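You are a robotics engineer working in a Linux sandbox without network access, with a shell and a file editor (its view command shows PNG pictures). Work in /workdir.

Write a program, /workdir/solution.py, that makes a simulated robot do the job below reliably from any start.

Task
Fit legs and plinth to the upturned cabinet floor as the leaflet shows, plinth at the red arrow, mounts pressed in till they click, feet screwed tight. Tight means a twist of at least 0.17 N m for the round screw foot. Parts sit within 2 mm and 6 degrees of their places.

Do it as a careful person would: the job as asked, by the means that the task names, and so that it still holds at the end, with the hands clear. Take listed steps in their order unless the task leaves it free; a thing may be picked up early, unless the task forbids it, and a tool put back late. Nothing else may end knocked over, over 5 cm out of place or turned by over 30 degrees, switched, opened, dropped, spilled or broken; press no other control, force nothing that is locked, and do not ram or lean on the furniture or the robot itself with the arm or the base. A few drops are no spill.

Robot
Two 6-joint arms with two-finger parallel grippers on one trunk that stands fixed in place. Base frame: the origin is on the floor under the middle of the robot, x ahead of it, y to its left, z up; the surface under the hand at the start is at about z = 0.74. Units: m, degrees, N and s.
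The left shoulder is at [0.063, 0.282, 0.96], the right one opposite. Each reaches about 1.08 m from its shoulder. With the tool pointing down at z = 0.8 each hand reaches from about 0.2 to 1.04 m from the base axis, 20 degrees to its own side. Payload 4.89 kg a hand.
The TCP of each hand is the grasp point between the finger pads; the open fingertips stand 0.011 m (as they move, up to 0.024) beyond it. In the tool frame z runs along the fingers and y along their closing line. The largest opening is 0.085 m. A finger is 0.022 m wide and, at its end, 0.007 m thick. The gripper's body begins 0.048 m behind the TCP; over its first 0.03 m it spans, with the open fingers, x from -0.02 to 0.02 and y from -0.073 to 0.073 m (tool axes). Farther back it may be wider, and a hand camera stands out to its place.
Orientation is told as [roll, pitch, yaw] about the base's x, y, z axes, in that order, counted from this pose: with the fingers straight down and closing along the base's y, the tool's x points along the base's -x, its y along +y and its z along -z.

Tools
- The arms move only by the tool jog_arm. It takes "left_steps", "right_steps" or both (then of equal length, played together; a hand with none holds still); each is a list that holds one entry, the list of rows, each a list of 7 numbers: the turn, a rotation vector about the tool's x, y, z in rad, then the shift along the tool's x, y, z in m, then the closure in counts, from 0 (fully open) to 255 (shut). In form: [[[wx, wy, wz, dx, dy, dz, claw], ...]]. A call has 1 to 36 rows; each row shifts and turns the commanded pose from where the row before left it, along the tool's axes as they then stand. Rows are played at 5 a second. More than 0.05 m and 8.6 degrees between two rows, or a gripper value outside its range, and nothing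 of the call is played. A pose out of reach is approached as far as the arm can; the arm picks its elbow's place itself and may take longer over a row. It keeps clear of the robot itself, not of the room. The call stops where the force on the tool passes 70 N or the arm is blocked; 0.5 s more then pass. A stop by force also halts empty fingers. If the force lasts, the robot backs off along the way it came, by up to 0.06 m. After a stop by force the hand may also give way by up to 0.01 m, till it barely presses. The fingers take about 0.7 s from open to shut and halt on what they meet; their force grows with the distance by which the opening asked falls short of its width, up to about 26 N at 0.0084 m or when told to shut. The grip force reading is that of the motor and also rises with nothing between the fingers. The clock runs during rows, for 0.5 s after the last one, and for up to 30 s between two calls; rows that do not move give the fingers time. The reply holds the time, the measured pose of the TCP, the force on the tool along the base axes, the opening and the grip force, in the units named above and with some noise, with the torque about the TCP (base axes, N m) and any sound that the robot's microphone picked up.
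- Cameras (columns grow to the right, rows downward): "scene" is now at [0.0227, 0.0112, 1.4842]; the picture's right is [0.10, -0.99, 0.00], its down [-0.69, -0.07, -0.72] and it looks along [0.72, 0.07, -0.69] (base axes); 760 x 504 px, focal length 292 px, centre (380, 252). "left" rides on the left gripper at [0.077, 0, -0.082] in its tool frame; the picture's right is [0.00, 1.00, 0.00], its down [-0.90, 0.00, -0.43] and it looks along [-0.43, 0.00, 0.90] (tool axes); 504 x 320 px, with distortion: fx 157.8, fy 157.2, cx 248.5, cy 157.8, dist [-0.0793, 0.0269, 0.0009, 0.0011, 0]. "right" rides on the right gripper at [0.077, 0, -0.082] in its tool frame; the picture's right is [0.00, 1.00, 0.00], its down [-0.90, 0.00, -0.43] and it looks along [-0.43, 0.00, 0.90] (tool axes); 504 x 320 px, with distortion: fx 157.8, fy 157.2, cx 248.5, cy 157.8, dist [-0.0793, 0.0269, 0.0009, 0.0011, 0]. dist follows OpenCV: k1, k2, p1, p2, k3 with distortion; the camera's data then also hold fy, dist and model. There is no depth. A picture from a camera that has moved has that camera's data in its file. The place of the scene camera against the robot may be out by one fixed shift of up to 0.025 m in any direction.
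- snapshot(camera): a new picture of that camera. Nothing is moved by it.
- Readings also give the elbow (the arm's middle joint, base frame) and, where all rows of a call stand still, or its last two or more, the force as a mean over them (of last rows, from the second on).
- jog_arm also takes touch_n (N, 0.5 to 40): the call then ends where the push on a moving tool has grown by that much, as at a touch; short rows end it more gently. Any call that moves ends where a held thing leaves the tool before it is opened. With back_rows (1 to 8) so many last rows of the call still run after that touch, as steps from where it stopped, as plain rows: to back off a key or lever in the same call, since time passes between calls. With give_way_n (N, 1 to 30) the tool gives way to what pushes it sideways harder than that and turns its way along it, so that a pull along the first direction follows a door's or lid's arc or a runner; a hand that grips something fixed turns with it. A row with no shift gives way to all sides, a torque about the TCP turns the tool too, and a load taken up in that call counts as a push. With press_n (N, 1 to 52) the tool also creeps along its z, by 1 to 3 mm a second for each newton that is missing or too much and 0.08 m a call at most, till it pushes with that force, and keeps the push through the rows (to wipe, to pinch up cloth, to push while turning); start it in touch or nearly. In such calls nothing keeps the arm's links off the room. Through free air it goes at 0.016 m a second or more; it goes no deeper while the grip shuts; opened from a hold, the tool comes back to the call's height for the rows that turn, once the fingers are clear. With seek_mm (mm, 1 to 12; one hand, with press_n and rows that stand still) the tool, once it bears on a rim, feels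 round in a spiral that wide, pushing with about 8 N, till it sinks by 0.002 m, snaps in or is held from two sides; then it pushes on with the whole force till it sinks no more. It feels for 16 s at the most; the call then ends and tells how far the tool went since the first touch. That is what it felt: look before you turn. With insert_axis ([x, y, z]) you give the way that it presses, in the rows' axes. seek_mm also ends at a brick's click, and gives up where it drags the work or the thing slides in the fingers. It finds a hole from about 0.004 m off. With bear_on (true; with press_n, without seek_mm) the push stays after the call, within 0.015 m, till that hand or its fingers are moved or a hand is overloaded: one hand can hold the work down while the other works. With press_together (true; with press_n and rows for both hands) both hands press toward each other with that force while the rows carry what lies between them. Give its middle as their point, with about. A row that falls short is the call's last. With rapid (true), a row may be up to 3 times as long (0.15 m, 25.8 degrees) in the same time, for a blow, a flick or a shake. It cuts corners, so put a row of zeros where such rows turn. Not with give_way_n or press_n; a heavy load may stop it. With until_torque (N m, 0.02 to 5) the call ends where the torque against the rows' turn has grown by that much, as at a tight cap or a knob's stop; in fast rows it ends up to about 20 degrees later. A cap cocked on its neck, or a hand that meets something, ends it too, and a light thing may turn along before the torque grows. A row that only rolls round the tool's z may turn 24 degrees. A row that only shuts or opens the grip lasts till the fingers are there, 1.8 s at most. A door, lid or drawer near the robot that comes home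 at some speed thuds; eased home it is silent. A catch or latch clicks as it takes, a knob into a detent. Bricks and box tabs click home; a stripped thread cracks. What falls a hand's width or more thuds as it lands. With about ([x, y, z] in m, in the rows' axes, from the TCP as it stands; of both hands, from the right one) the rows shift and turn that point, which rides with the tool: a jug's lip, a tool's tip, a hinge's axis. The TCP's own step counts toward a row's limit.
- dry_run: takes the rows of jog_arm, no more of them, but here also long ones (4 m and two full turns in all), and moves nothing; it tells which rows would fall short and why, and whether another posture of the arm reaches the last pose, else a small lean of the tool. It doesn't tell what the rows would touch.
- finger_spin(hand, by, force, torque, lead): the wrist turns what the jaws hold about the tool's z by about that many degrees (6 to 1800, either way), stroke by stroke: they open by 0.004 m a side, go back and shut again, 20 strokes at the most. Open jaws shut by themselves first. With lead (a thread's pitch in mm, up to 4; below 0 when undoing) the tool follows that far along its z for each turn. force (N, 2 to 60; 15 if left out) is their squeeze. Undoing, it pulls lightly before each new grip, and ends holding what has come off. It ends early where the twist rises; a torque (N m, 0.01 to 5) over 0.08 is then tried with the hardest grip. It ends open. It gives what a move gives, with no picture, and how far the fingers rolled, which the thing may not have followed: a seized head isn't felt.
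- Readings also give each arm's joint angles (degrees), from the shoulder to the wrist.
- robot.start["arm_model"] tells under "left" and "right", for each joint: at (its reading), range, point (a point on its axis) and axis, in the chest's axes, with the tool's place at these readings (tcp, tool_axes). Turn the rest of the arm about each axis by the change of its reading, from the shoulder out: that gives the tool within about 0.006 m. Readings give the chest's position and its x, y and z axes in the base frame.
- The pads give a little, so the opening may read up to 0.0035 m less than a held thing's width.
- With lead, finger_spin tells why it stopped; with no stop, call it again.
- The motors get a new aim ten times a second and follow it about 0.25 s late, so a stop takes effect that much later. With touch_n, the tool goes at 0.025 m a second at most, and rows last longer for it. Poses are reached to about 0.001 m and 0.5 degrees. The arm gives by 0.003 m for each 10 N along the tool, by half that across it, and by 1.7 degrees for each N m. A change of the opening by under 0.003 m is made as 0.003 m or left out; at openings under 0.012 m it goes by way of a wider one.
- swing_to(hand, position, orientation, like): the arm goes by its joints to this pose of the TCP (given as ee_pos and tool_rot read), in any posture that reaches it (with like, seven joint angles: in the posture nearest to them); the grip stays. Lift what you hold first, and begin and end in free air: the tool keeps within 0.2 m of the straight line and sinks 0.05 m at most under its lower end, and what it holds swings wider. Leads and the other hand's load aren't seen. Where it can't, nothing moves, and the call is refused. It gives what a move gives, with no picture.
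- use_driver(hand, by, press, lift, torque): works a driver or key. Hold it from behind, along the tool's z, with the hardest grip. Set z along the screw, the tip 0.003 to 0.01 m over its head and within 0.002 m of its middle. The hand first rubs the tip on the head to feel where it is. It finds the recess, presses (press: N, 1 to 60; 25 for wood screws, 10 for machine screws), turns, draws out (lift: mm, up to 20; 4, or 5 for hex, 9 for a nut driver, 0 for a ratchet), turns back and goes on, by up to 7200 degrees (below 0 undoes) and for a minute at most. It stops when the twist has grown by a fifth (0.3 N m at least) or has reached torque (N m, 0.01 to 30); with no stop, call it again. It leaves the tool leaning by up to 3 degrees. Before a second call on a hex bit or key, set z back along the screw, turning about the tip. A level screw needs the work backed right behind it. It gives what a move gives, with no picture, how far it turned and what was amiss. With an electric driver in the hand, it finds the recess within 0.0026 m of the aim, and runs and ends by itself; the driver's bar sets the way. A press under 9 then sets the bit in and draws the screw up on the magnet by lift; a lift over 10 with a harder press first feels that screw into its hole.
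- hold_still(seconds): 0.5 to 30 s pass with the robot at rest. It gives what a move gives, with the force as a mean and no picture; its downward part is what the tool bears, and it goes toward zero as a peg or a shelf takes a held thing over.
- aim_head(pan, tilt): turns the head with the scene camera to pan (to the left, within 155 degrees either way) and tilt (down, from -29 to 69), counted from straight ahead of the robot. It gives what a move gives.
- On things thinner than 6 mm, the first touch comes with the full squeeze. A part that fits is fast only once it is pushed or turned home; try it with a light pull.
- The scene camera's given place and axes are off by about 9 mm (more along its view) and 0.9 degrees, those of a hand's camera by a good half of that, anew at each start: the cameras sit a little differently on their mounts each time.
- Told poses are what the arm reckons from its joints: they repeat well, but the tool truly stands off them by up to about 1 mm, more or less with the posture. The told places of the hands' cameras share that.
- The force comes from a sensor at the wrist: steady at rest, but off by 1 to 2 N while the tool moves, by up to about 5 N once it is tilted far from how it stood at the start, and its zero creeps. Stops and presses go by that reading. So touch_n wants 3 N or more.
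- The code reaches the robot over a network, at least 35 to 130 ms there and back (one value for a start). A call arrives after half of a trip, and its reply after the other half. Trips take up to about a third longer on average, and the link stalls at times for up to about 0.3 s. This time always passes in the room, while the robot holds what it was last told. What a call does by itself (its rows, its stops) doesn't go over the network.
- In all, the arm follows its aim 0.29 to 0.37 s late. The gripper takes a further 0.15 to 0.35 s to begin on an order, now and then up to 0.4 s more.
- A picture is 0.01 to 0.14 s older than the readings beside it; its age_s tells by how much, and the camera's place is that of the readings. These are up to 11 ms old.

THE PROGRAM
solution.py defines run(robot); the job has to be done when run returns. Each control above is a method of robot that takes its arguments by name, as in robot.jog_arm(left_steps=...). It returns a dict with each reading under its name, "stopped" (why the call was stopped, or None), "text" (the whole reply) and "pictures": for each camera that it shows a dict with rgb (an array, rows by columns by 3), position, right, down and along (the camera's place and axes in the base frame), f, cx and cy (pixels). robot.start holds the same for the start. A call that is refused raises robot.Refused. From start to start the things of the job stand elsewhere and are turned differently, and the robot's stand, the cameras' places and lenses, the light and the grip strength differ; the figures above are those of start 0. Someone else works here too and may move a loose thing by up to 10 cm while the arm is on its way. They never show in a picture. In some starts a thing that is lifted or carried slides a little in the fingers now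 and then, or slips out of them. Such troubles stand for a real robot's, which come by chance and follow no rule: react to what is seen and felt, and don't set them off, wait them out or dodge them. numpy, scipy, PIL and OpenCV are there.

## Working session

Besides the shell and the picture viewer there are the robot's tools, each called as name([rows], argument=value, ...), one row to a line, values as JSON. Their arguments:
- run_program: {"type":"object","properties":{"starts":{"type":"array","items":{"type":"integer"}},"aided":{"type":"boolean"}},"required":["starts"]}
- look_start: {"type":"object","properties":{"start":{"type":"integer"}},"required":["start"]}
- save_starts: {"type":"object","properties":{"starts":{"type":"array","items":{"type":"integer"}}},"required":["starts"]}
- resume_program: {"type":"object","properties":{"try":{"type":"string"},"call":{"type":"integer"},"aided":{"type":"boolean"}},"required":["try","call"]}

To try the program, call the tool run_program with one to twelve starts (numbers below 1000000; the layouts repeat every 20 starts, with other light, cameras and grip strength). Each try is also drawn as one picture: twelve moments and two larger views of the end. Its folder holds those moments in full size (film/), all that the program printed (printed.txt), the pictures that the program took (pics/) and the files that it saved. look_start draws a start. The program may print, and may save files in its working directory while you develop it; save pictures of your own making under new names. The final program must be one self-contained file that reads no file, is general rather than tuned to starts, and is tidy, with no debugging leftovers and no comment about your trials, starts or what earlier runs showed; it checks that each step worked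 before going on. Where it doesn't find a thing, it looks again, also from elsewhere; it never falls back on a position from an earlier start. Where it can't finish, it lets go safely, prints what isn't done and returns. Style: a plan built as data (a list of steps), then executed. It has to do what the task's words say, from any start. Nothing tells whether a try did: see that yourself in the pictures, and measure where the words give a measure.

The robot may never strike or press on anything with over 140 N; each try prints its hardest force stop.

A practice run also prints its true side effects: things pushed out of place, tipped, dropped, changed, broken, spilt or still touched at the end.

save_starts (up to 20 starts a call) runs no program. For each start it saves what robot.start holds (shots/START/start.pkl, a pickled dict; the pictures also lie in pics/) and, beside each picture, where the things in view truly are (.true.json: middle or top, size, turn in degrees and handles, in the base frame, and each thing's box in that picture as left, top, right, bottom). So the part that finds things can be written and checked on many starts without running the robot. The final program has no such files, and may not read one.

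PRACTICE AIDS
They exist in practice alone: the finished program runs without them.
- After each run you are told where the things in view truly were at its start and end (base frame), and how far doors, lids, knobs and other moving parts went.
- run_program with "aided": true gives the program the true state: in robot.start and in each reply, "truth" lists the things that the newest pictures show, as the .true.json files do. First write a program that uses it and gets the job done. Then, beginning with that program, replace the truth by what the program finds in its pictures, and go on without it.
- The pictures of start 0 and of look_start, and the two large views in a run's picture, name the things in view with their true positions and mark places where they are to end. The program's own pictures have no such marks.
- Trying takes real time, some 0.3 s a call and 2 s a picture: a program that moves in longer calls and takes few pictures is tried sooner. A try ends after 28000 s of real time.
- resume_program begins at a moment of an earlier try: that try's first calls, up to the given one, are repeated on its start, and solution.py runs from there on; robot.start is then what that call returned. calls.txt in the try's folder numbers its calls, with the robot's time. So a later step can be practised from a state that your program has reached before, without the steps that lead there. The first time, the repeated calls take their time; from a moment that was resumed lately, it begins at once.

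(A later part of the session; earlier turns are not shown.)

```bash
cd /workdir && cat dev/m7_job.py | head -260
```

```text
# --------------------------------------------------------------------- job

FLOOR_LOOKS = [(0, -25), (-60, -15), (-100, 0), (-20, 10), (55, 0)]
SIDE_LOOKS = [(-0.1, 0.26, 0, 5), (-0.03, 0.26, 35, -25), (0.14, 0.31, 0, -5),
              (0.14, 0.45, -25, -12), (-0.06, 0.44, -35, -25), (-0.1, 0.42, 0, 10)]
NUDGES = np.array([(0, 0, 0), (0, 0, 0), (-1.3, 0, 0), (1.3, 0, 0), (0, 1.3, 0), (0, -1.3, 0), (-2.5, 0, 0), (2.5, 0, 0)]) * MM
HOVER = 0.05
PASSING_COST = 3.5
THREAD_PITCH = 2 * MM
TWIST = 0.3


class Job:
    """The skills that the plan is made of."""

    def __init__(self, robot, plan):
        self.robot, self.plan = robot, plan
        self.arms = [Arm(robot, side) for side in ("left", "right")]
        self.bench = self.doubt = None
        self.rng, self.setbacks = np.random.default_rng(0), 0

    # ---- finding things

    def sight_floor(self):
        """The floor's rough pose, from the head camera."""
        for pan in (None, 0, 25, -25):
            if pan is not None:
                for arm in self.arms:
                    arm.line(lifted(arm.aim, max(1.05 - arm.aim[2, 3], 0)), touch_n=9)
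                    arm.line(shift(0.45, 0.5 * arm.sign, 1.05) @ DOWN)
                self.robot.aim_head(pan=pan, tilt=45)
            score, floor = find_floor(View(self.robot.snapshot(camera="scene")["pictures"]["scene"]))
            if score > 0.75:
                return floor
        raise Trouble("the cabinet floor is not to be seen")

    def floor_views(self, arm, spin=0):
        self.bench.engage(arm)
        return [view for yaw, pitch in FLOOR_LOOKS
                for view in self.bench.look_at(arm, self.bench.floor.pose[:3, 3], yaw + spin, pitch, 0.24)]

    def side_views(self, arm, spin=0):
        return [view for x, y, yaw, pitch in SIDE_LOOKS
                for view in self.bench.look_at(arm, self.bench.floor.pose[:3, 3] + (x, y * arm.sign, 0), yaw + spin, pitch, 0.29)]

    def take_stock(self):
        """Finds the floor, calibrates the hand cameras on its holes, and finds the trays, the leaflet and the parts."""
        bench = self.bench = Bench(self.arms, self.sight_floor())
        views = {}
        for arm in self.arms:
            shots = self.floor_views(arm, 15 * self.setbacks)
            arm.offset, floor, count = calibrate(shots, bench.floor.pose)
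            if count < 16:
                raise Trouble("the floor's holes are not to be seen")
            if not views or apart(floor, bench.floor.pose)[0] > 8 * MM:
                bench.move_floor(placed(floor, np.r_[floor[:2, 3], FLOOR_Z]))
            arm.white, arm.bias = white_of(shots, floor), floor @ inv(bench.floor.pose)
            views[arm] = [View(v.picture, arm.offset, arm.white, v.tool, v.gap) for v in shots] + self.side_views(arm)
        x, y = bench.floor.pose[:2, 3]
        bench.boards = [find_board(LEAFLET, sum(views.values(), []), shift(x + 0.22, y, TABLE_Z), 0.12)]
        for arm in self.arms:
            trays = [find_board(t, views[arm], shift(x, y + 0.31 * arm.sign, TABLE_Z + 9 * MM), 0.09) for t in TRAYS]
            bench.boards.append(max(trays, key=lambda t: t.score))
        self.update([(views[arm], (x + 0.02, y + 0.32 * arm.sign), (0.35, 0.34)) for arm in self.arms])

    def missing(self):
        """The shapes of the parts that the plan needs and that are not accounted for."""
        have = [p.shape for p in (*self.bench.loose, *self.bench.fitted, *(arm.part for arm in self.arms)) if p]
        return [step.shape for step in self.plan for _ in step.seats[have.count(step.shape):]]

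    def update(self, regions):
        """Brings the loose parts up to date in regions given as (views, centre, reach)."""
        bench = self.bench
        for (views, centre, reach), part in itertools.product(regions, list(bench.loose)):
            near = best_views(views, part.middle, 4)
            if part in bench.loose and len(near) > 1 and (np.abs(part.middle[:2] - centre) < reach).all():
                if best_fit(part.shape, [part.pose], near, bench.things(part)).score < 0.7 * min(part.score, 0.45):
                    bench.loose.remove(part)
        wanted, known = self.missing(), bench.things()
        bench.loose += sift([p for region in regions for p in likely_parts(wanted, *region, known)], wanted, known)

    def search(self, point):
        """Looks over the surroundings of a point for parts that have moved."""
        arm = self.arms[0] if point[1] > 0 else self.arms[1]
        self.bench.engage(arm)
        arm.fingers(OPEN)
        views = [view for yaw, pitch in ((-60, -20), (0, -28), (0, 5), (60, -20))
                 for view in self.bench.look_at(arm, np.r_[point[:2], FLOOR_Z], yaw, pitch, 0.27)]
        self.update([(views, point[:2], (0.2, 0.2))])

    def survey(self):
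        """Looks over the whole bench again, from new sides."""
        regions, spin = [], self.rng.uniform(-30, 30)
        for arm in self.arms:
            arm.fingers(OPEN)
            regions.append((self.floor_views(arm, spin) + self.side_views(arm, spin),
                            self.bench.floor.pose[:2, 3] + (0.02, 0.32 * arm.sign), (0.38, 0.36)))
        self.update(regions)

    def follow_floor(self, arm):
        """Finds the floor again after it has been moved."""
        bench, views = self.bench, self.floor_views(arm)
        rough = find_board(FLOOR, views, arm.bias @ bench.floor.pose, 0.12).pose
        seen = refine(FLOOR, rough, views, (), (3, 2, 2, 1.5, 1), (3, 3, 0.1, 0.05, 0.05, 1))
        if match(FLOOR, seen, views) > 0.3:
            seen = inv(arm.bias) @ seen
            bench.move_floor(shift(*seen[:2, 3], FLOOR_Z) @ turn("z", heading(seen)))

    def inspect(self, arm, part):
        """Measures a loose part from close by; returns the views."""
        bench, shape, views = self.bench, part.shape, []
        for yaw in (-45, 45, 0, 90, -90):
            if len(views) < 2:
                views += bench.look_at(arm, part.middle, yaw, -18, 0.16 + 0.7 * shape.radius)
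        if not views:
            raise Trouble(f"the {shape.name} cannot be looked at")
        poses = twins(shape, part.pose) + (guesses(shape, part.middle, views) if shape.radius < 0.06 else [])
        seen = best_fit(shape, poses, views, bench.things(part))
        if seen.score < 0.7 * min(part.score, 0.5):
            bench.loose.remove(part)
            self.doubt = part.middle
            raise Trouble(f"the {shape.name} is no longer where it was")
        part.pose, part.score = seen.pose, seen.score
        return views

    def check_grip(self, arm, *likely):
        """Measures how the part sits in the fingers; returns the view."""
        view, shape, others = arm.look(), arm.part.shape, self.bench.things()
        if arm.gap < EMPTY:
            raise Trouble(f"the {shape.name} slipped out of the fingers")

        def fitted(pose):
            pose = refine(shape, pose, [view], others, (4, 3, 2, 2, 1.5, 1), (5, 1, 5, 3, 8, 5), arm.pose)
            return Part(shape, pose, match(shape, pose, [view], others))

        best = max(map(fitted, (arm.pose @ arm.grip, *likely)), key=lambda p: p.score)
        if best.score < max(0.85 * arm.part.score, 0.3):
            slips = [shift(x * MM, 0, z * MM) @ turn("y", pitch)
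                     for x, z, pitch in itertools.product((-6, 0, 6), (-7, 0, 7), (-14, 0, 14))]
            poses = [arm.pose @ slip @ grip for slip in slips for grip in twins(shape, arm.grip)]
            rival = max(map(fitted, poses), key=lambda p: p.score)
            best = fitted(rival.pose) if rival.score > 1.15 * best.score else best
        arm.grip, arm.part.score = inv(arm.pose) @ best.pose, best.score
        if best.score < 0.15:
            raise Trouble(f"the {shape.name} cannot be made out in the fingers")
        return view

    # ---- taking hold

    def seat_pose(self, seat):
        return self.bench.floor.pose @ shift(*np.multiply(seat, MM))

    def places(self, arm, step, seat, held=False):
        """The options for bringing a part to its seat: by every grasp, or by the one that the arm has."""
        grasps = GRASPS[step.shape]
        tools, widths = (inv(arm.grip)[None], np.array([arm.gap])) if held else (grasps.tools, grasps.widths)
        return place_options(self.bench, arm, step.shape, self.seat_pose(seat), step.entry * MM + HOVER, tools, widths)

    def choose(self, step, seats):
        """Pairs the loose parts with the open seats; returns the easiest pair and the arm that fetches its part."""
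        bench, own = self.bench, GRASPS[step.shape].costs
        parts = [p for p in bench.loose if p.shape is step.shape]
        picks = [[pick_options(bench, arm, part).costs + own for arm in self.arms] for part in parts]
        places = [[self.places(arm, step, seat).costs for arm in self.arms] for seat in seats]
        costs = np.array([[[min((pick[k] + place[k]).min(), pick[k].min() + (place[1 - k] + own).min() + PASSING_COST, 99)
                            for k in (0, 1)] for place in places] for pick in picks])
        costs += self.rng.uniform(0, 0.4 * self.setbacks, costs.shape)
        costs += np.array([[[0.5 * abs(p.middle[1] - arm.aim[1, 3] / 2 - 0.15 * arm.sign) for arm in self.arms]] for p in parts])
        i, j = min(zip(*linear_sum_assignment(costs.min(2))), key=lambda pair: costs[pair].min())
        return parts[i], seats[j], self.arms[costs[i, j].argmin()]

    def best_grasp(self, arm, part, step, seat):
        """Which grasp to take a loose part by, the tool's pose for it and the opening."""
        grasps, other = GRASPS[part.shape], self.bench.other(arm)
        picks = pick_options(self.bench, arm, part)
        costs = picks.costs + grasps.costs + self.rng.uniform(0, 0.4 * self.setbacks, len(grasps.costs))
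        direct, onward = costs + self.places(arm, step, seat).costs, self.places(other, step, seat).costs
        best = direct.argmin() if np.isfinite(direct).any() else None
        if direct.min() > costs.min() + (onward + grasps.costs).min() + PASSING_COST:
            found = passing(self.bench, part.shape, arm, list(zip(grasps.tools, grasps.widths)), costs, other, onward)
            best = found[0] if found else best
        if best is None:
            raise Trouble(f"the {part.shape.name} cannot be got at")
        return best, picks.tools[best], picks.gaps[best]

    def take(self, arm, tool, width):
        """From the standoff, goes in to the tool pose and shuts the fingers on that width, or else backs out."""
        opening = arm.gap
        arm.trim(backed(tool, STANDOFF))
        start = arm.aim
        if arm.push(tool[:3, 2] * STANDOFF, 7) < 3 * MM:
            arm.fingers(0)
            if abs(arm.gap - width) < 4.5 * MM:
                return
            arm.fingers(opening)
        arm.line(start)
        raise Trouble("the fingers did not get round the part")

    def fetch(self, step, seats):
        """Picks up a part for one of the seats; returns the arm that holds it and that seat."""
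        bench, shape = self.bench, step.shape
        if not any(p.shape is shape for p in bench.loose):
            self.survey()
            if not any(p.shape is shape for p in bench.loose):
                raise Trouble(f"no {shape.name} is to be found")
        part, seat, arm = self.choose(step, seats)
        bench.engage(arm)
        arm.fingers(OPEN)
        views = self.inspect(arm, part)
        grasp, tool, gap = self.best_grasp(arm, part, step, seat)
        self.doubt = part.middle
        bench.travel(arm, backed(tool, STANDOFF + 0.01))
        view, others = arm.look(), bench.things(part)
        seen = refine(shape, part.pose, [*views, view], others, (3, 2, 2, 1.5, 1), (3, 3, 3, 4, 4, 4))
        if match(shape, seen, [view], others) < 0.45 * min(part.score, 0.5):
            raise Trouble(f"the {shape.name} is no longer where it was")
        tool, part.pose = seen @ inv(part.pose) @ tool, seen
        arm.fingers(gap)
        self.take(arm, tool, GRASPS[shape].widths[grasp])
        bench.loose.remove(part)
        held = inv(GRASPS[shape].tools[grasp])
        arm.part, arm.grip = part, min(shape.alike(held), key=lambda grip: apart(arm.pose @ grip, seen)[1])
        arm.push(UP * 0.04, 25)
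        self.doubt = None
        return arm, seat

    def hand_over(self, giver, take_costs):
        """Passes the part to the other hand; returns whether there was a way to."""
        bench, part = self.bench, giver.part
        taker, grasps = bench.other(giver), GRASPS[part.shape]
        for _ in range(3):
            grip = giver.grip
            found = passing(bench, part.shape, giver, [(inv(grip), giver.gap)], [0], taker, take_costs)
            if not found:
                return False
            bench.travel(giver, found[2] @ inv(grip))
            self.check_grip(giver)
            if apart(grip, giver.grip)[0] < 2 * MM and apart(grip, giver.grip)[1] < 4:
                break
        grasp, width = grasps.tools[found[1]], grasps.widths[found[1]]
        tool = taker.bias @ inv(giver.bias) @ giver.pose @ giver.grip @ grasp
        taker.fingers(width + SPARE)
        bench.travel(taker, backed(tool, STANDOFF))
        self.take(taker, tool, width)
        giver.fingers(giver.gap + SPARE)
        taker.part, taker.grip = part, inv(grasp)
        giver.push(-giver.aim[:3, 2] * STANDOFF, 12)
        bench.park(giver)
        return True

    def put_down(self, arm):
        """Lays what the arm holds on a free spot of the bench."""
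        bench, (x, y) = self.bench, self.bench.floor.pose[:2, 3]
        tools = np.array([shift(x + dx, y + dy * arm.sign, 1) @ turn("z", yaw) @ DOWN for dx, dy, yaw in
                          itertools.product(np.linspace(-0.08, 0.12, 6), np.linspace(0, 0.48, 13), (-90, -45, 0, 45, 90))])
        middles, radii = arm.balls(arm.inverse(tools)[0], arm.gap, True)
        tools[:, 2, 3] -= (middles[..., 2] - radii).min(1) - FLOOR_Z - 0.025
        q, reached = arm.inverse(tools)
        room = np.where(reached, bench.clearance(*arm.balls(q, arm.gap, True), bench.things()), -1)
```

```bash
cd /workdir && sed -n 261,500p dev/m7_job.py; cat dev/m8_plan.py
```

```text
        tool = tools[(room - 0.01 * np.abs(np.abs(tools[:, 1, 3] - y) - 0.3)).argmax()]
        bench.engage(arm)
        bench.travel(arm, tool)
        arm.push(-UP * 0.05, 5, 3 * MM)
        self.doubt = arm.pose[:3, 3]
        arm.fingers(arm.gap + 2 * SPARE)
        arm.line(lifted(arm.aim, 0.08))

    # ---- fitting

    def carry(self, arm, step, seat):
        """Brings the part above its seat, through the other hand if need be; returns the arm, the goal and a view."""
        self.check_grip(arm)
        for _ in range(5):
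            direct, other = self.places(arm, step, seat, True), self.bench.other(arm)
            if direct.costs[0] > PASSING_COST:
                onward = self.places(other, step, seat).costs
                if direct.costs[0] > (onward + GRASPS[step.shape].costs).min() + PASSING_COST and self.hand_over(arm, onward):
                    arm = other
                    self.check_grip(arm)
                    continue
            if np.isinf(direct.costs[0]):
                break
            grip = arm.grip
            self.bench.engage(arm)
            self.bench.travel(arm, arm.bias @ lifted(direct.tools[0], step.entry * MM + HOVER))
            view = self.check_grip(arm)
            if apart(grip, arm.grip)[0] < 3 * MM and apart(grip, arm.grip)[1] < 4:
                return arm, direct.tools[0] @ grip, view
        self.put_down(arm)
        raise Trouble(f"the {step.shape.name} has to be taken another way")

    def sight_seat(self, arm, step, goal, view):
        """The goal as this arm has to aim for it, from where the view shows the thing that takes the part."""
        bench, aim = self.bench, arm.bias @ goal
        host = min((p for p in bench.things() if p.shape is step.host), key=lambda p: norm(p.middle - goal[:3, 3]))
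        others, expected = [*bench.things(host), Part(step.shape, arm.pose @ arm.grip)], arm.bias @ host.pose
        seen = refine(host.shape, expected, [view], others, (3, 2, 2, 1.5, 1), SLACK[host.shape])
        if match(host.shape, seen, [view], others) < 0.2:
            self.follow_floor(arm)
            raise Trouble(f"the {host.shape.name} is no longer where it was")
        move = seen @ inv(expected)
        entry = apply(move, aim[:3, 3] + UP * step.entry * MM / 2)
        return placed(turn("z", heading(move)) @ aim, np.r_[entry[:2], aim[2, 3]])

    def insert(self, arm, step, target):
        """Pushes the part down onto its seat, trying a little to the sides if it jams; returns its height above it."""
        def height():
            return (arm.pose @ arm.grip - target)[2, 3]

        rest = step.thread * MM
        for count, nudge in enumerate(NUDGES):
            hover = lifted(target, step.entry * MM + 6 * MM) @ shift(*nudge)
            arm.trim(hover @ inv(arm.grip))
            if count == 0:
                self.check_grip(arm)
                arm.trim(hover @ inv(arm.grip))
            arm.heard = ""
            for _ in range(3):
                before = height()
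                arm.push(-UP * (before - rest + 3 * MM + step.force * 0.5 * MM), step.force, 1.6 * MM)
                if height() < rest + MM or height() > before - MM:
                    break
            arm.line(lifted(arm.aim, max((arm.pose - arm.aim)[2, 3], 0)))
            self.check_grip(arm, lifted(target, rest))
            if "snap" in arm.heard if step.click else height() < rest + 2.5 * MM:
                return height()
            arm.push(UP * (step.entry * MM + 6 * MM - height()), 30)
        raise Trouble(f"the {step.shape.name} does not go in")

    def let_go(self, arm):
        arm.fingers(arm.gap + SPARE)
        arm.push(-arm.aim[:3, 2] * STANDOFF, 10)

    def measure(self, arm, part, target, heights=(0,)):
        """Where a part that should be on its seat is seen, near one of these heights above the target."""
        view, others = arm.look(), self.bench.things(part)
        poses = [refine(part.shape, lifted(target, h), [view], others, (3, 2, 2, 1.5, 1), (1, 1, 3, 1.5, 1.5, 3)) for h in heights]
        return max((Part(part.shape, pose, match(part.shape, pose, [view], others)) for pose in poses), key=lambda p: p.score)

    def stroke(self, arm, axis, span, to_go):
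        """Turns the gripped foot on by up to span degrees, slowly near the end of its thread.

        Returns how far it turned and whether it bears the full twist.
        """
        def at(degrees):
            sunk = THREAD_PITCH * degrees / 360 + min(degrees / 20, 1) * MM
            return shift(*axis) @ lifted(turn("z", -degrees), -sunk) @ shift(*-axis) @ start

        start, turned = arm.aim, 0.0
        while turned < span - 1:
            brisk = to_go - turned > 330
            end = min(span, to_go - 320) if brisk else span
            pace = 3 if not brisk else 18 if angle(start[:3, 2], -UP) < 4 else 8
            angles = np.linspace(turned, end, int((end - turned) / pace) + 2)[1:]
            stopped = arm.play([at(a) for a in angles], until_torque=0.16, rapid=pace > 8)
            turned = (heading(start) - heading(arm.pose) + 10) % 360 - 10 if stopped else end
            if stopped and "torque" not in stopped:
                raise Trouble(f"the foot is blocked: {stopped}")
            for _ in range(12 if stopped else 0):
                arm.settle()
                if arm.twist(axis) > TWIST:
                    return turned, True
                turned += 1.5
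                arm.play([at(turned)])
        return turned, False

    def stroke_span(self, arm, foot):
        """How far the open hand can turn about a foot from where it stands."""
        tools = np.array(FOOT.alike(foot.pose)) @ inv(arm.bias @ foot.pose) @ arm.aim
        return strokes(arm, tools, self.bench.effort(arm, tools, 0.051 + SPARE, 0, foot))[0]

    def wind(self, arm, foot, axis, to_go, most):
        """Screws the foot that the fingers are round on, in at most so many strokes; returns whether it is tight."""
        start, span, total = arm.aim, self.stroke_span(arm, foot), 0
        for count in range(most):
            if count:
                back = np.linspace(turned, 0, int(turned / (18 if angle(start[:3, 2], -UP) < 4 else 8)) + 2)[1:]
                arm.play([shift(*axis) @ lifted(turn("z", -a), -THREAD_PITCH * total / 360) @ shift(*-axis) @ start
                          for a in back], rapid=True)
                arm.fingers(0)
            if not 0.046 < arm.gap < 0.055:
                break
            turned, tight = self.stroke(arm, axis, span, to_go - total)
            total, held = total + turned, arm.twist(axis)
            arm.fingers(0.051 + SPARE)
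            if tight:
                arm.settle()
                if held - arm.twist(axis) > 0.75 * TWIST:
                    return True
            if total > to_go + 540 or turned < 10:
                break
        return False

    def screw(self, arm, step, foot, target, height):
        """Screws a foot tight that the arm holds on the start of its thread."""
        bench, grasps = self.bench, GRASPS[FOOT]
        axis = (arm.pose @ arm.grip)[:3, 3]
        arm.part, tight = None, False
        self.wind(arm, foot, axis, 360 * height / THREAD_PITCH, 1)
        for _ in range(4):
            self.let_go(arm)
            seen = self.measure(arm, foot, arm.bias @ foot.pose, np.arange(0, step.thread + 4, 4) * MM)
            height = (inv(arm.bias) @ seen.pose - foot.pose)[2, 3]
            if tight and height < 2.5 * MM:
                return
            options = {a: place_options(bench, a, FOOT, foot.pose, step.thread * MM, grasps.tools, grasps.widths) for a in self.arms}
            costs = {a: options[a].costs + grasps.costs + (a is not arm) * 0.7 for a in self.arms}
            place = inv(arm.bias) @ seen.pose
            arm = min(self.arms, key=lambda a: costs[a].min())
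            axis = apply(arm.bias, place[:3, 3])
            tool = shift(*(axis - foot.pose[:3, 3])) @ options[arm].tools[costs[arm].argmin()]
            bench.engage(arm)
            arm.fingers(0.051 + SPARE)
            bench.travel(arm, backed(tool, STANDOFF))
            self.take(arm, tool, 0.051)
            tight = self.wind(arm, foot, axis, 360 * height / THREAD_PITCH, 80)
        self.let_go(arm)
        raise Trouble("the foot does not come tight")

    def fit(self, step, seats):
        """Fits one part of a step; returns the seat that it filled."""
        bench = self.bench
        arm = next((a for a in self.arms if a.part), None)
        if arm:
            seat = min(seats, key=lambda s: self.places(arm, step, s, True).costs[0])
        else:
            arm, seat = self.fetch(step, seats)
        arm, goal, view = self.carry(arm, step, seat)
        target = self.sight_seat(arm, step, goal, view)
        height = self.insert(arm, step, target)
        part = Part(step.shape, goal)
        bench.fitted.append(part)
        try:
            if step.thread:
                self.screw(arm, step, part, target, height)
            else:
                self.let_go(arm)
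                seen = self.measure(arm, part, target)
                distance, degrees = apart(seen.pose, target)
                if seen.score < 0.15 or distance > 4 * MM or degrees > 6:
                    raise Trouble(f"the {step.shape.name} does not sit right")
        except Trouble:
            bench.fitted.remove(part)
            bench.loose.append(Part(step.shape, goal, 0.3))
            raise
        return seat

    def recover(self):
        """Gets the hands clear after a setback, and looks for what was dropped or not found."""
        for arm in self.arms:
            arm.settle()
            if arm.part and arm.gap < EMPTY:
                arm.part, self.doubt = None, arm.pose[:3, 3]
            if arm.pose[2, 3] < SAFE_Z:
                arm.push(UP * 0.03, 15)
        holder = next((arm for arm in self.arms if arm.part), None)
        if holder and self.setbacks % 3 == 0:
            self.put_down(holder)
        if self.doubt is not None and not any(arm.part for arm in self.arms):
            point, self.doubt = self.doubt, None
            self.search(point)

    def persist(self, action, *arguments):
        """Carries an action out, recovering from setbacks a number of times."""
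        for self.setbacks in range(8):
            try:
                if self.setbacks and self.bench:
                    self.recover()
                return action(*arguments)
            except (Trouble, self.robot.Refused) as trouble:
                print(f"setback: {trouble}")
        raise Trouble("too many setbacks")

    def stand_back(self):
        """Lays down whatever is still held and takes the hands clear."""
        for arm in self.arms:
            if arm.part:
                self.put_down(arm)
        for arm in self.arms:
            self.bench.park(arm)


# -------------------------------------------------------------------- plan

# A step fits parts of one shape to seats (mm, in the floor's frame). The part meets its host entry mm above the
# seat and is pushed down with force N; it may have to click, or to be screwed down the last thread mm.
Step = collections.namedtuple("Step", "shape seats host entry force click thread", defaults=(False, 0))

PLAN = [
    Step(MOUNT, [(x, y, 1.2) for x, y in SITES], FLOOR, entry=11, force=38, click=True),
    Step(LEG, [(x, y, 27.3) for x, y in SITES], MOUNT, entry=19, force=10),
    Step(CATCH, [(x, y, 49.6) for x, y in SITES[:2]], LEG, entry=39, force=7),
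    Step(FOOT, [(x, y, 89.3) for x, y in SITES], LEG, entry=23, force=7, thread=12.3),
    Step(PLINTH, [(0, -126, 0)], FLOOR, entry=22, force=12),
    Step(VENT, [(0, -126, 54)], PLINTH, entry=50, force=10),
]

# How far (mm and degrees) a host may stand off its place.
SLACK = {FLOOR: (2, 2, 0.1, 0.05, 0.05, 0.5), MOUNT: (1.5, 1.5, 0.2, 0.2, 0.2, 1.5), LEG: (1.5, 1.5, 0.2, 1, 1, 2),
         PLINTH: (2, 2, 0.2, 0.5, 0.5, 0.5)}


def run(robot):
    job, todo = Job(robot, PLAN), [(step, list(step.seats)) for step in PLAN]
    try:
        job.persist(job.take_stock)
        for step, seats in todo:
            while seats:
                seats.remove(job.persist(job.fit, step, seats))
                print(f"{step.shape.name} fitted")
    except Trouble as trouble:
        print(f"stopped: {trouble}; not fitted:", ", ".join(f"{len(seats)} x {step.shape.name}" for step, seats in todo if seats))
    if job.bench:
        try:
            job.persist(job.stand_back)
        except Trouble:
            print("the hands could not be taken clear")
```

run_program(starts=[106,115,107,101], aided=true)

```text
start 106: the program ran to its end; ended at 694 s after 476 calls; force stops 0; side effects: none; picture: runs/013_start106/film.png
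truly, at the start (base frame, m): upturned cabinet floor middle [0.735, 0.13, 0.75], turned -90.0 degrees; square black leg middle [0.725, 0.344, 0.79], turned -90.0 degrees; square black leg middle [0.725, -0.066, 0.79], turned -177.0 degrees; square black leg middle [0.822, 0.496, 0.789], turned 151.0 degrees; square black leg middle [0.694, -0.13, 0.79], turned -87.0 degrees; orange plinth catch middle [0.625, 0.35, 0.757], turned -90.0 degrees; orange plinth catch middle [0.593, -0.097, 0.757], turned -87.0 degrees; green plinth middle [0.799, -0.176, 0.798], turned -87.0 degrees; silver plinth vent middle [0.871, 0.401, 0.773], turned 38.0 degrees; grey leg mount middle [0.599, 0.604, 0.758], turned -176.0 degrees; grey leg mount middle [0.573, 0.448, 0.763], turned -179.0 degrees; grey leg mount middle [0.6, -0.197, 0.768], turned -87.0 degrees; grey leg mount middle [0.605, -0.291, 0.768], turned -87.0 degrees; round screw foot middle [0.725, 0.538, 0.768], turned -90.0 degrees; round screw foot middle [0.697, 0.44, 0.767], turned -4.0 degrees; round screw foot middle [0.698, -0.208, 0.768], turned -87.0 degrees
truly, at the end (base frame, m): upturned cabinet floor middle [0.735, 0.13, 0.75], turned -90.0 degrees; square black leg middle [0.725, 0.344, 0.79], turned -90.0 degrees; square black leg middle [0.658, 0.228, 0.808], turned -180.0 degrees; square black leg middle [0.657, 0.032, 0.808], turned 180.0 degrees; square black leg middle [0.694, -0.13, 0.79], turned -87.0 degrees; orange plinth catch middle [0.625, 0.35, 0.757], turned -90.0 degrees; orange plinth catch middle [0.593, -0.097, 0.757], turned -87.0 degrees; green plinth middle [0.799, -0.176, 0.798], turned -87.0 degrees; silver plinth vent middle [0.871, 0.401, 0.773], turned 38.0 degrees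; grey leg mount middle [0.827, 0.032, 0.768], turned 89.0 degrees; grey leg mount middle [0.827, 0.228, 0.768], turned -89.0 degrees; grey leg mount middle [0.657, 0.228, 0.768], turned -90.0 degrees; grey leg mount middle [0.657, 0.032, 0.768], turned -90.0 degrees; round screw foot middle [0.725, 0.538, 0.768], turned -90.0 degrees; round screw foot middle [0.697, 0.44, 0.767], turned -4.0 degrees; round screw foot middle [0.698, -0.208, 0.768], turned -87.0 degrees
mount fitted
mount fitted
mount fitted
mount fitted
leg fitted
leg fitted
setback: no leg is to be found
ion.py", line 1673, in fit
    arm, seat = self.fetch(step, seats)
                ~~~~~~~~~~^^^^^^^^^^^^^
  File "solution.py", line 1806, in g
    try: r = f(self, *a, **k)
             ~^^^^^^^^^^^^^^^
  File "solution.py", line 1452, in fetch
    part, seat, arm = self.choose(step, seats)
                      ~~~~~~~~~~~^^^^^^^^^^^^^
  File "solution.py", line 1806, in g
    try: r = f(self, *a, **k)
             ~^^^^^^^^^^^^^^^
  File "solution.py", line 1413, in choose
    costs += self.rng.uniform(0, 0.4 * self.setbacks, costs.shape)
numpy._core._exceptions._UFuncOutputCastingError: Cannot cast ufunc 'add' output from dtype('float64') to dtype('int64') with casting rule 'same_kind'

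start 115: the program ran to its end; ended at 715 s after 481 calls; force stops 0; side effects: none; picture: runs/013_start115/film.png
truly, at the start (base frame, m): upturned cabinet floor middle [0.685, 0.13, 0.75], turned -90.0 degrees; square black leg middle [0.622, 0.373, 0.789], turned -79.0 degrees; square black leg middle [0.699, -0.073, 0.79], turned -94.0 degrees; square black leg middle [0.771, 0.548, 0.79], turned -90.0 degrees; square black leg middle [0.695, -0.14, 0.79], turned -94.0 degrees; orange plinth catch middle [0.522, 0.349, 0.754], turned -108.0 degrees; orange plinth catch middle [0.597, -0.096, 0.757], turned -94.0 degrees; green plinth middle [0.794, -0.199, 0.798], turned -94.0 degrees; silver plinth vent middle [0.773, 0.4, 0.774], turned -90.0 degrees; grey leg mount middle [0.519, 0.531, 0.761], turned 67.0 degrees; grey leg mount middle [0.511, 0.425, 0.758], turned -48.0 degrees; grey leg mount middle [0.593, -0.196, 0.768], turned -94.0 degrees; grey leg mount middle [0.624, -0.289, 0.767], turned 103.0 degrees; round screw foot middle [0.826, 0.464, 0.758], turned 96.0 degrees; round screw foot middle [0.701, 0.409, 0.767], turned 101.0 degrees; round screw foot middle [0.69, -0.218, 0.768], turned -94.0 degrees
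truly, at the end (base frame, m): upturned cabinet floor middle [0.685, 0.13, 0.75], turned -90.0 degrees; square black leg middle [0.607, 0.228, 0.808], turned -90.0 degrees; square black leg middle [0.699, -0.073, 0.79], turned -94.0 degrees; square black leg middle [0.771, 0.548, 0.79], turned -90.0 degrees; square black leg middle [0.695, -0.14, 0.79], turned -94.0 degrees; orange plinth catch middle [0.522, 0.349, 0.754], turned -108.0 degrees; orange plinth catch middle [0.597, -0.096, 0.757], turned -94.0 degrees; green plinth middle [0.794, -0.199, 0.798], turned -94.0 degrees; silver plinth vent middle [0.773, 0.4, 0.774], turned -90.0 degrees; grey leg mount middle [0.777, 0.228, 0.768], turned 90.0 degrees; grey leg mount middle [0.607, 0.032, 0.768], turned -90.0 degrees; grey leg mount middle [0.607, 0.228, 0.768], turned -90.0 degrees; grey leg mount middle [0.777, 0.032, 0.768], turned 90.0 degrees; round screw foot middle [0.826, 0.464, 0.758], turned 96.0 degrees; round screw foot middle [0.701, 0.409, 0.767], turned 101.0 degrees; round screw foot middle [0.69, -0.218, 0.768], turned -94.0 degrees
mount fitted
setback: the mount has to be taken another way
mount fitted
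mount fitted
mount fitted
leg fitted
setback: no leg is to be found
setback: the leg cannot be looked at
setback: the leg cannot be looked at
setback: the leg cannot be looked at
setback: the leg cannot be looked at
setback: the leg cannot be looked at
setback: the leg cannot be looked at
setback: the leg cannot be looked at
stopped: too many setbacks; not fitted: 3 x leg, 2 x catch, 4 x foot, 1 x plinth, 1 x vent

start 107: the program ran to its end; ended at 1322 s after 907 calls; force stops 0; side effects: none; picture: runs/013_start107/film.png
truly, at the start (base frame, m): upturned cabinet floor middle [0.735, -0.02, 0.75], turned -90.0 degrees; square black leg middle [0.68, 0.215, 0.789], turned -71.0 degrees; square black leg middle [0.735, -0.213, 0.79], turned -94.0 degrees; square black leg middle [0.775, 0.321, 0.789], turned 14.0 degrees; square black leg middle [0.731, -0.281, 0.79], turned -94.0 degrees; orange plinth catch middle [0.572, 0.211, 0.754], turned -69.0 degrees; orange plinth catch middle [0.606, -0.289, 0.757], turned 81.0 degrees; green plinth middle [0.83, -0.339, 0.798], turned -94.0 degrees; silver plinth vent middle [0.895, 0.299, 0.751], turned -95.0 degrees; grey leg mount middle [0.572, 0.416, 0.762], turned 53.0 degrees; grey leg mount middle [0.569, 0.302, 0.763], turned -156.0 degrees; grey leg mount middle [0.63, -0.356, 0.768], turned 94.0 degrees; grey leg mount middle [0.647, -0.456, 0.767], turned -116.0 degrees; round screw foot middle [0.694, 0.419, 0.767], turned -72.0 degrees; round screw foot middle [0.695, 0.323, 0.767], turned 25.0 degrees; round screw foot middle [0.726, -0.358, 0.768], turned -94.0 degrees
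truly, at the end (base frame, m): upturned cabinet floor middle [0.736, -0.021, 0.75], turned -90.0 degrees; square black leg middle [0.657, 0.076, 0.808], turned -89.0 degrees; square black leg middle [0.735, -0.213, 0.79], turned -94.0 degrees; square black leg middle [0.658, -0.119, 0.808], turned 1.0 degrees; square black leg middle [0.731, -0.281, 0.79], turned -94.0 degrees; orange plinth catch middle [0.572, 0.211, 0.754], turned -69.0 degrees; orange plinth catch middle [0.606, -0.289, 0.757], turned 81.0 degrees; green plinth middle [0.83, -0.339, 0.798], turned -94.0 degrees; silver plinth vent middle [0.895, 0.299, 0.751], turned -95.0 degrees; grey leg mount middle [0.827, 0.078, 0.768], turned -90.0 degrees; grey leg mount middle [0.659, -0.119, 0.768], turned -90.0 degrees; grey leg mount middle [0.829, -0.118, 0.768], turned 91.0 degrees; grey leg mount middle [0.657, 0.077, 0.768], turned -89.0 degrees; round screw foot middle [0.694, 0.419, 0.767], turned -72.0 degrees; round screw foot middle [0.695, 0.323, 0.767], turned 25.0 degrees; round screw foot middle [0.726, -0.358, 0.768], turned -94.0 degrees
mount fitted
mount fitted
mount fitted
mount fitted
leg fitted
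leg fitted
setback: no leg is to be found
setback: no leg is to be found
setback: no leg is to be found
setback: no leg is to be found
setback: no leg is to be found
setback: no leg is to be found
ion.py", line 1673, in fit
    arm, seat = self.fetch(step, seats)
                ~~~~~~~~~~^^^^^^^^^^^^^
  File "solution.py", line 1806, in g
    try: r = f(self, *a, **k)
             ~^^^^^^^^^^^^^^^
  File "solution.py", line 1452, in fetch
    part, seat, arm = self.choose(step, seats)
                      ~~~~~~~~~~~^^^^^^^^^^^^^
  File "solution.py", line 1806, in g
    try: r = f(self, *a, **k)
             ~^^^^^^^^^^^^^^^
  File "solution.py", line 1413, in choose
    costs += self.rng.uniform(0, 0.4 * self.setbacks, costs.shape)
numpy._core._exceptions._UFuncOutputCastingError: Cannot cast ufunc 'add' output from dtype('float64') to dtype('int64') with casting rule 'same_kind'

start 101: the program ran to its end; ended at 1273 s after 916 calls; force stops 0; side effects: none; picture: runs/013_start101/film.png
truly, at the start (base frame, m): upturned cabinet floor middle [0.707, 0.076, 0.75], turned -91.0 degrees; square black leg middle [0.724, 0.3, 0.789], turned 85.0 degrees; square black leg middle [0.717, -0.126, 0.789], turned -161.0 degrees; square black leg middle [0.907, 0.399, 0.757], turned -169.0 degrees; square black leg middle [0.669, -0.184, 0.79], turned -90.0 degrees; orange plinth catch middle [0.512, 0.293, 0.753], turned -98.0 degrees; orange plinth catch middle [0.57, -0.145, 0.757], turned -90.0 degrees; green plinth middle [0.825, -0.251, 0.789], turned 87.0 degrees; silver plinth vent middle [0.773, 0.35, 0.774], turned -90.0 degrees; grey leg mount middle [0.607, 0.537, 0.762], turned 105.0 degrees; grey leg mount middle [0.515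, 0.375, 0.763], turned 176.0 degrees; grey leg mount middle [0.581, -0.219, 0.768], turned -56.0 degrees; grey leg mount middle [0.503, -0.332, 0.763], turned -100.0 degrees; round screw foot middle [0.704, 0.541, 0.758], turned 69.0 degrees; round screw foot middle [0.675, 0.458, 0.767], turned -74.0 degrees; round screw foot middle [0.669, -0.262, 0.768], turned -90.0 degrees
truly, at the end (base frame, m): upturned cabinet floor middle [0.704, 0.077, 0.75], turned -91.0 degrees; square black leg middle [0.628, 0.176, 0.808], turned 89.0 degrees; square black leg middle [0.624, -0.02, 0.808], turned 177.0 degrees; square black leg middle [0.798, 0.173, 0.808], turned -2.0 degrees; square black leg middle [0.669, -0.184, 0.79], turned -90.0 degrees; orange plinth catch middle [0.512, 0.293, 0.753], turned -98.0 degrees; orange plinth catch middle [0.57, -0.145, 0.757], turned -90.0 degrees; green plinth middle [0.825, -0.251, 0.789], turned 87.0 degrees; silver plinth vent middle [0.773, 0.35, 0.774], turned -90.0 degrees; grey leg mount middle [0.624, -0.02, 0.768], turned 89.0 degrees; grey leg mount middle [0.628, 0.176, 0.768], turned 89.0 degrees; grey leg mount middle [0.794, -0.023, 0.768], turned -91.0 degrees; grey leg mount middle [0.798, 0.173, 0.768], turned 89.0 degrees; round screw foot middle [0.704, 0.541, 0.758], turned 69.0 degrees; round screw foot middle [0.675, 0.458, 0.767], turned -74.0 degrees; round screw foot middle [0.669, -0.262, 0.768], turned -90.0 degrees
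mount fitted
setback: the mount does not go in
mount fitted
mount fitted
setback: the arm did not get through: None
setback: the fingers did not get round the part
mount fitted
setback: the leg does not go in
leg fitted
setback: the arm did not get through: None
leg fitted
solution.py:1811: UserWarning: Gimbal lock detected. Setting third angle to zero since it is not possible to uniquely determine all angles.
  if after: after(self, r, ctx, *a, **k)
setback: the leg has to be taken another way
leg fitted
setback: the arm did not get through: None
setback: the arm did not get through: None
setback: the arm did not get through: None
setback: the arm did not get through: None
setback: the arm did not get through: None
setback: the arm did not get through: None
setback: the arm did not get through: None
setback: the arm did not get through: None
stopped: too many setbacks; not fitted: 1 x leg, 2 x catch, 4 x foot, 1 x plinth, 1 x vent
setback: the arm did not get through: None
```

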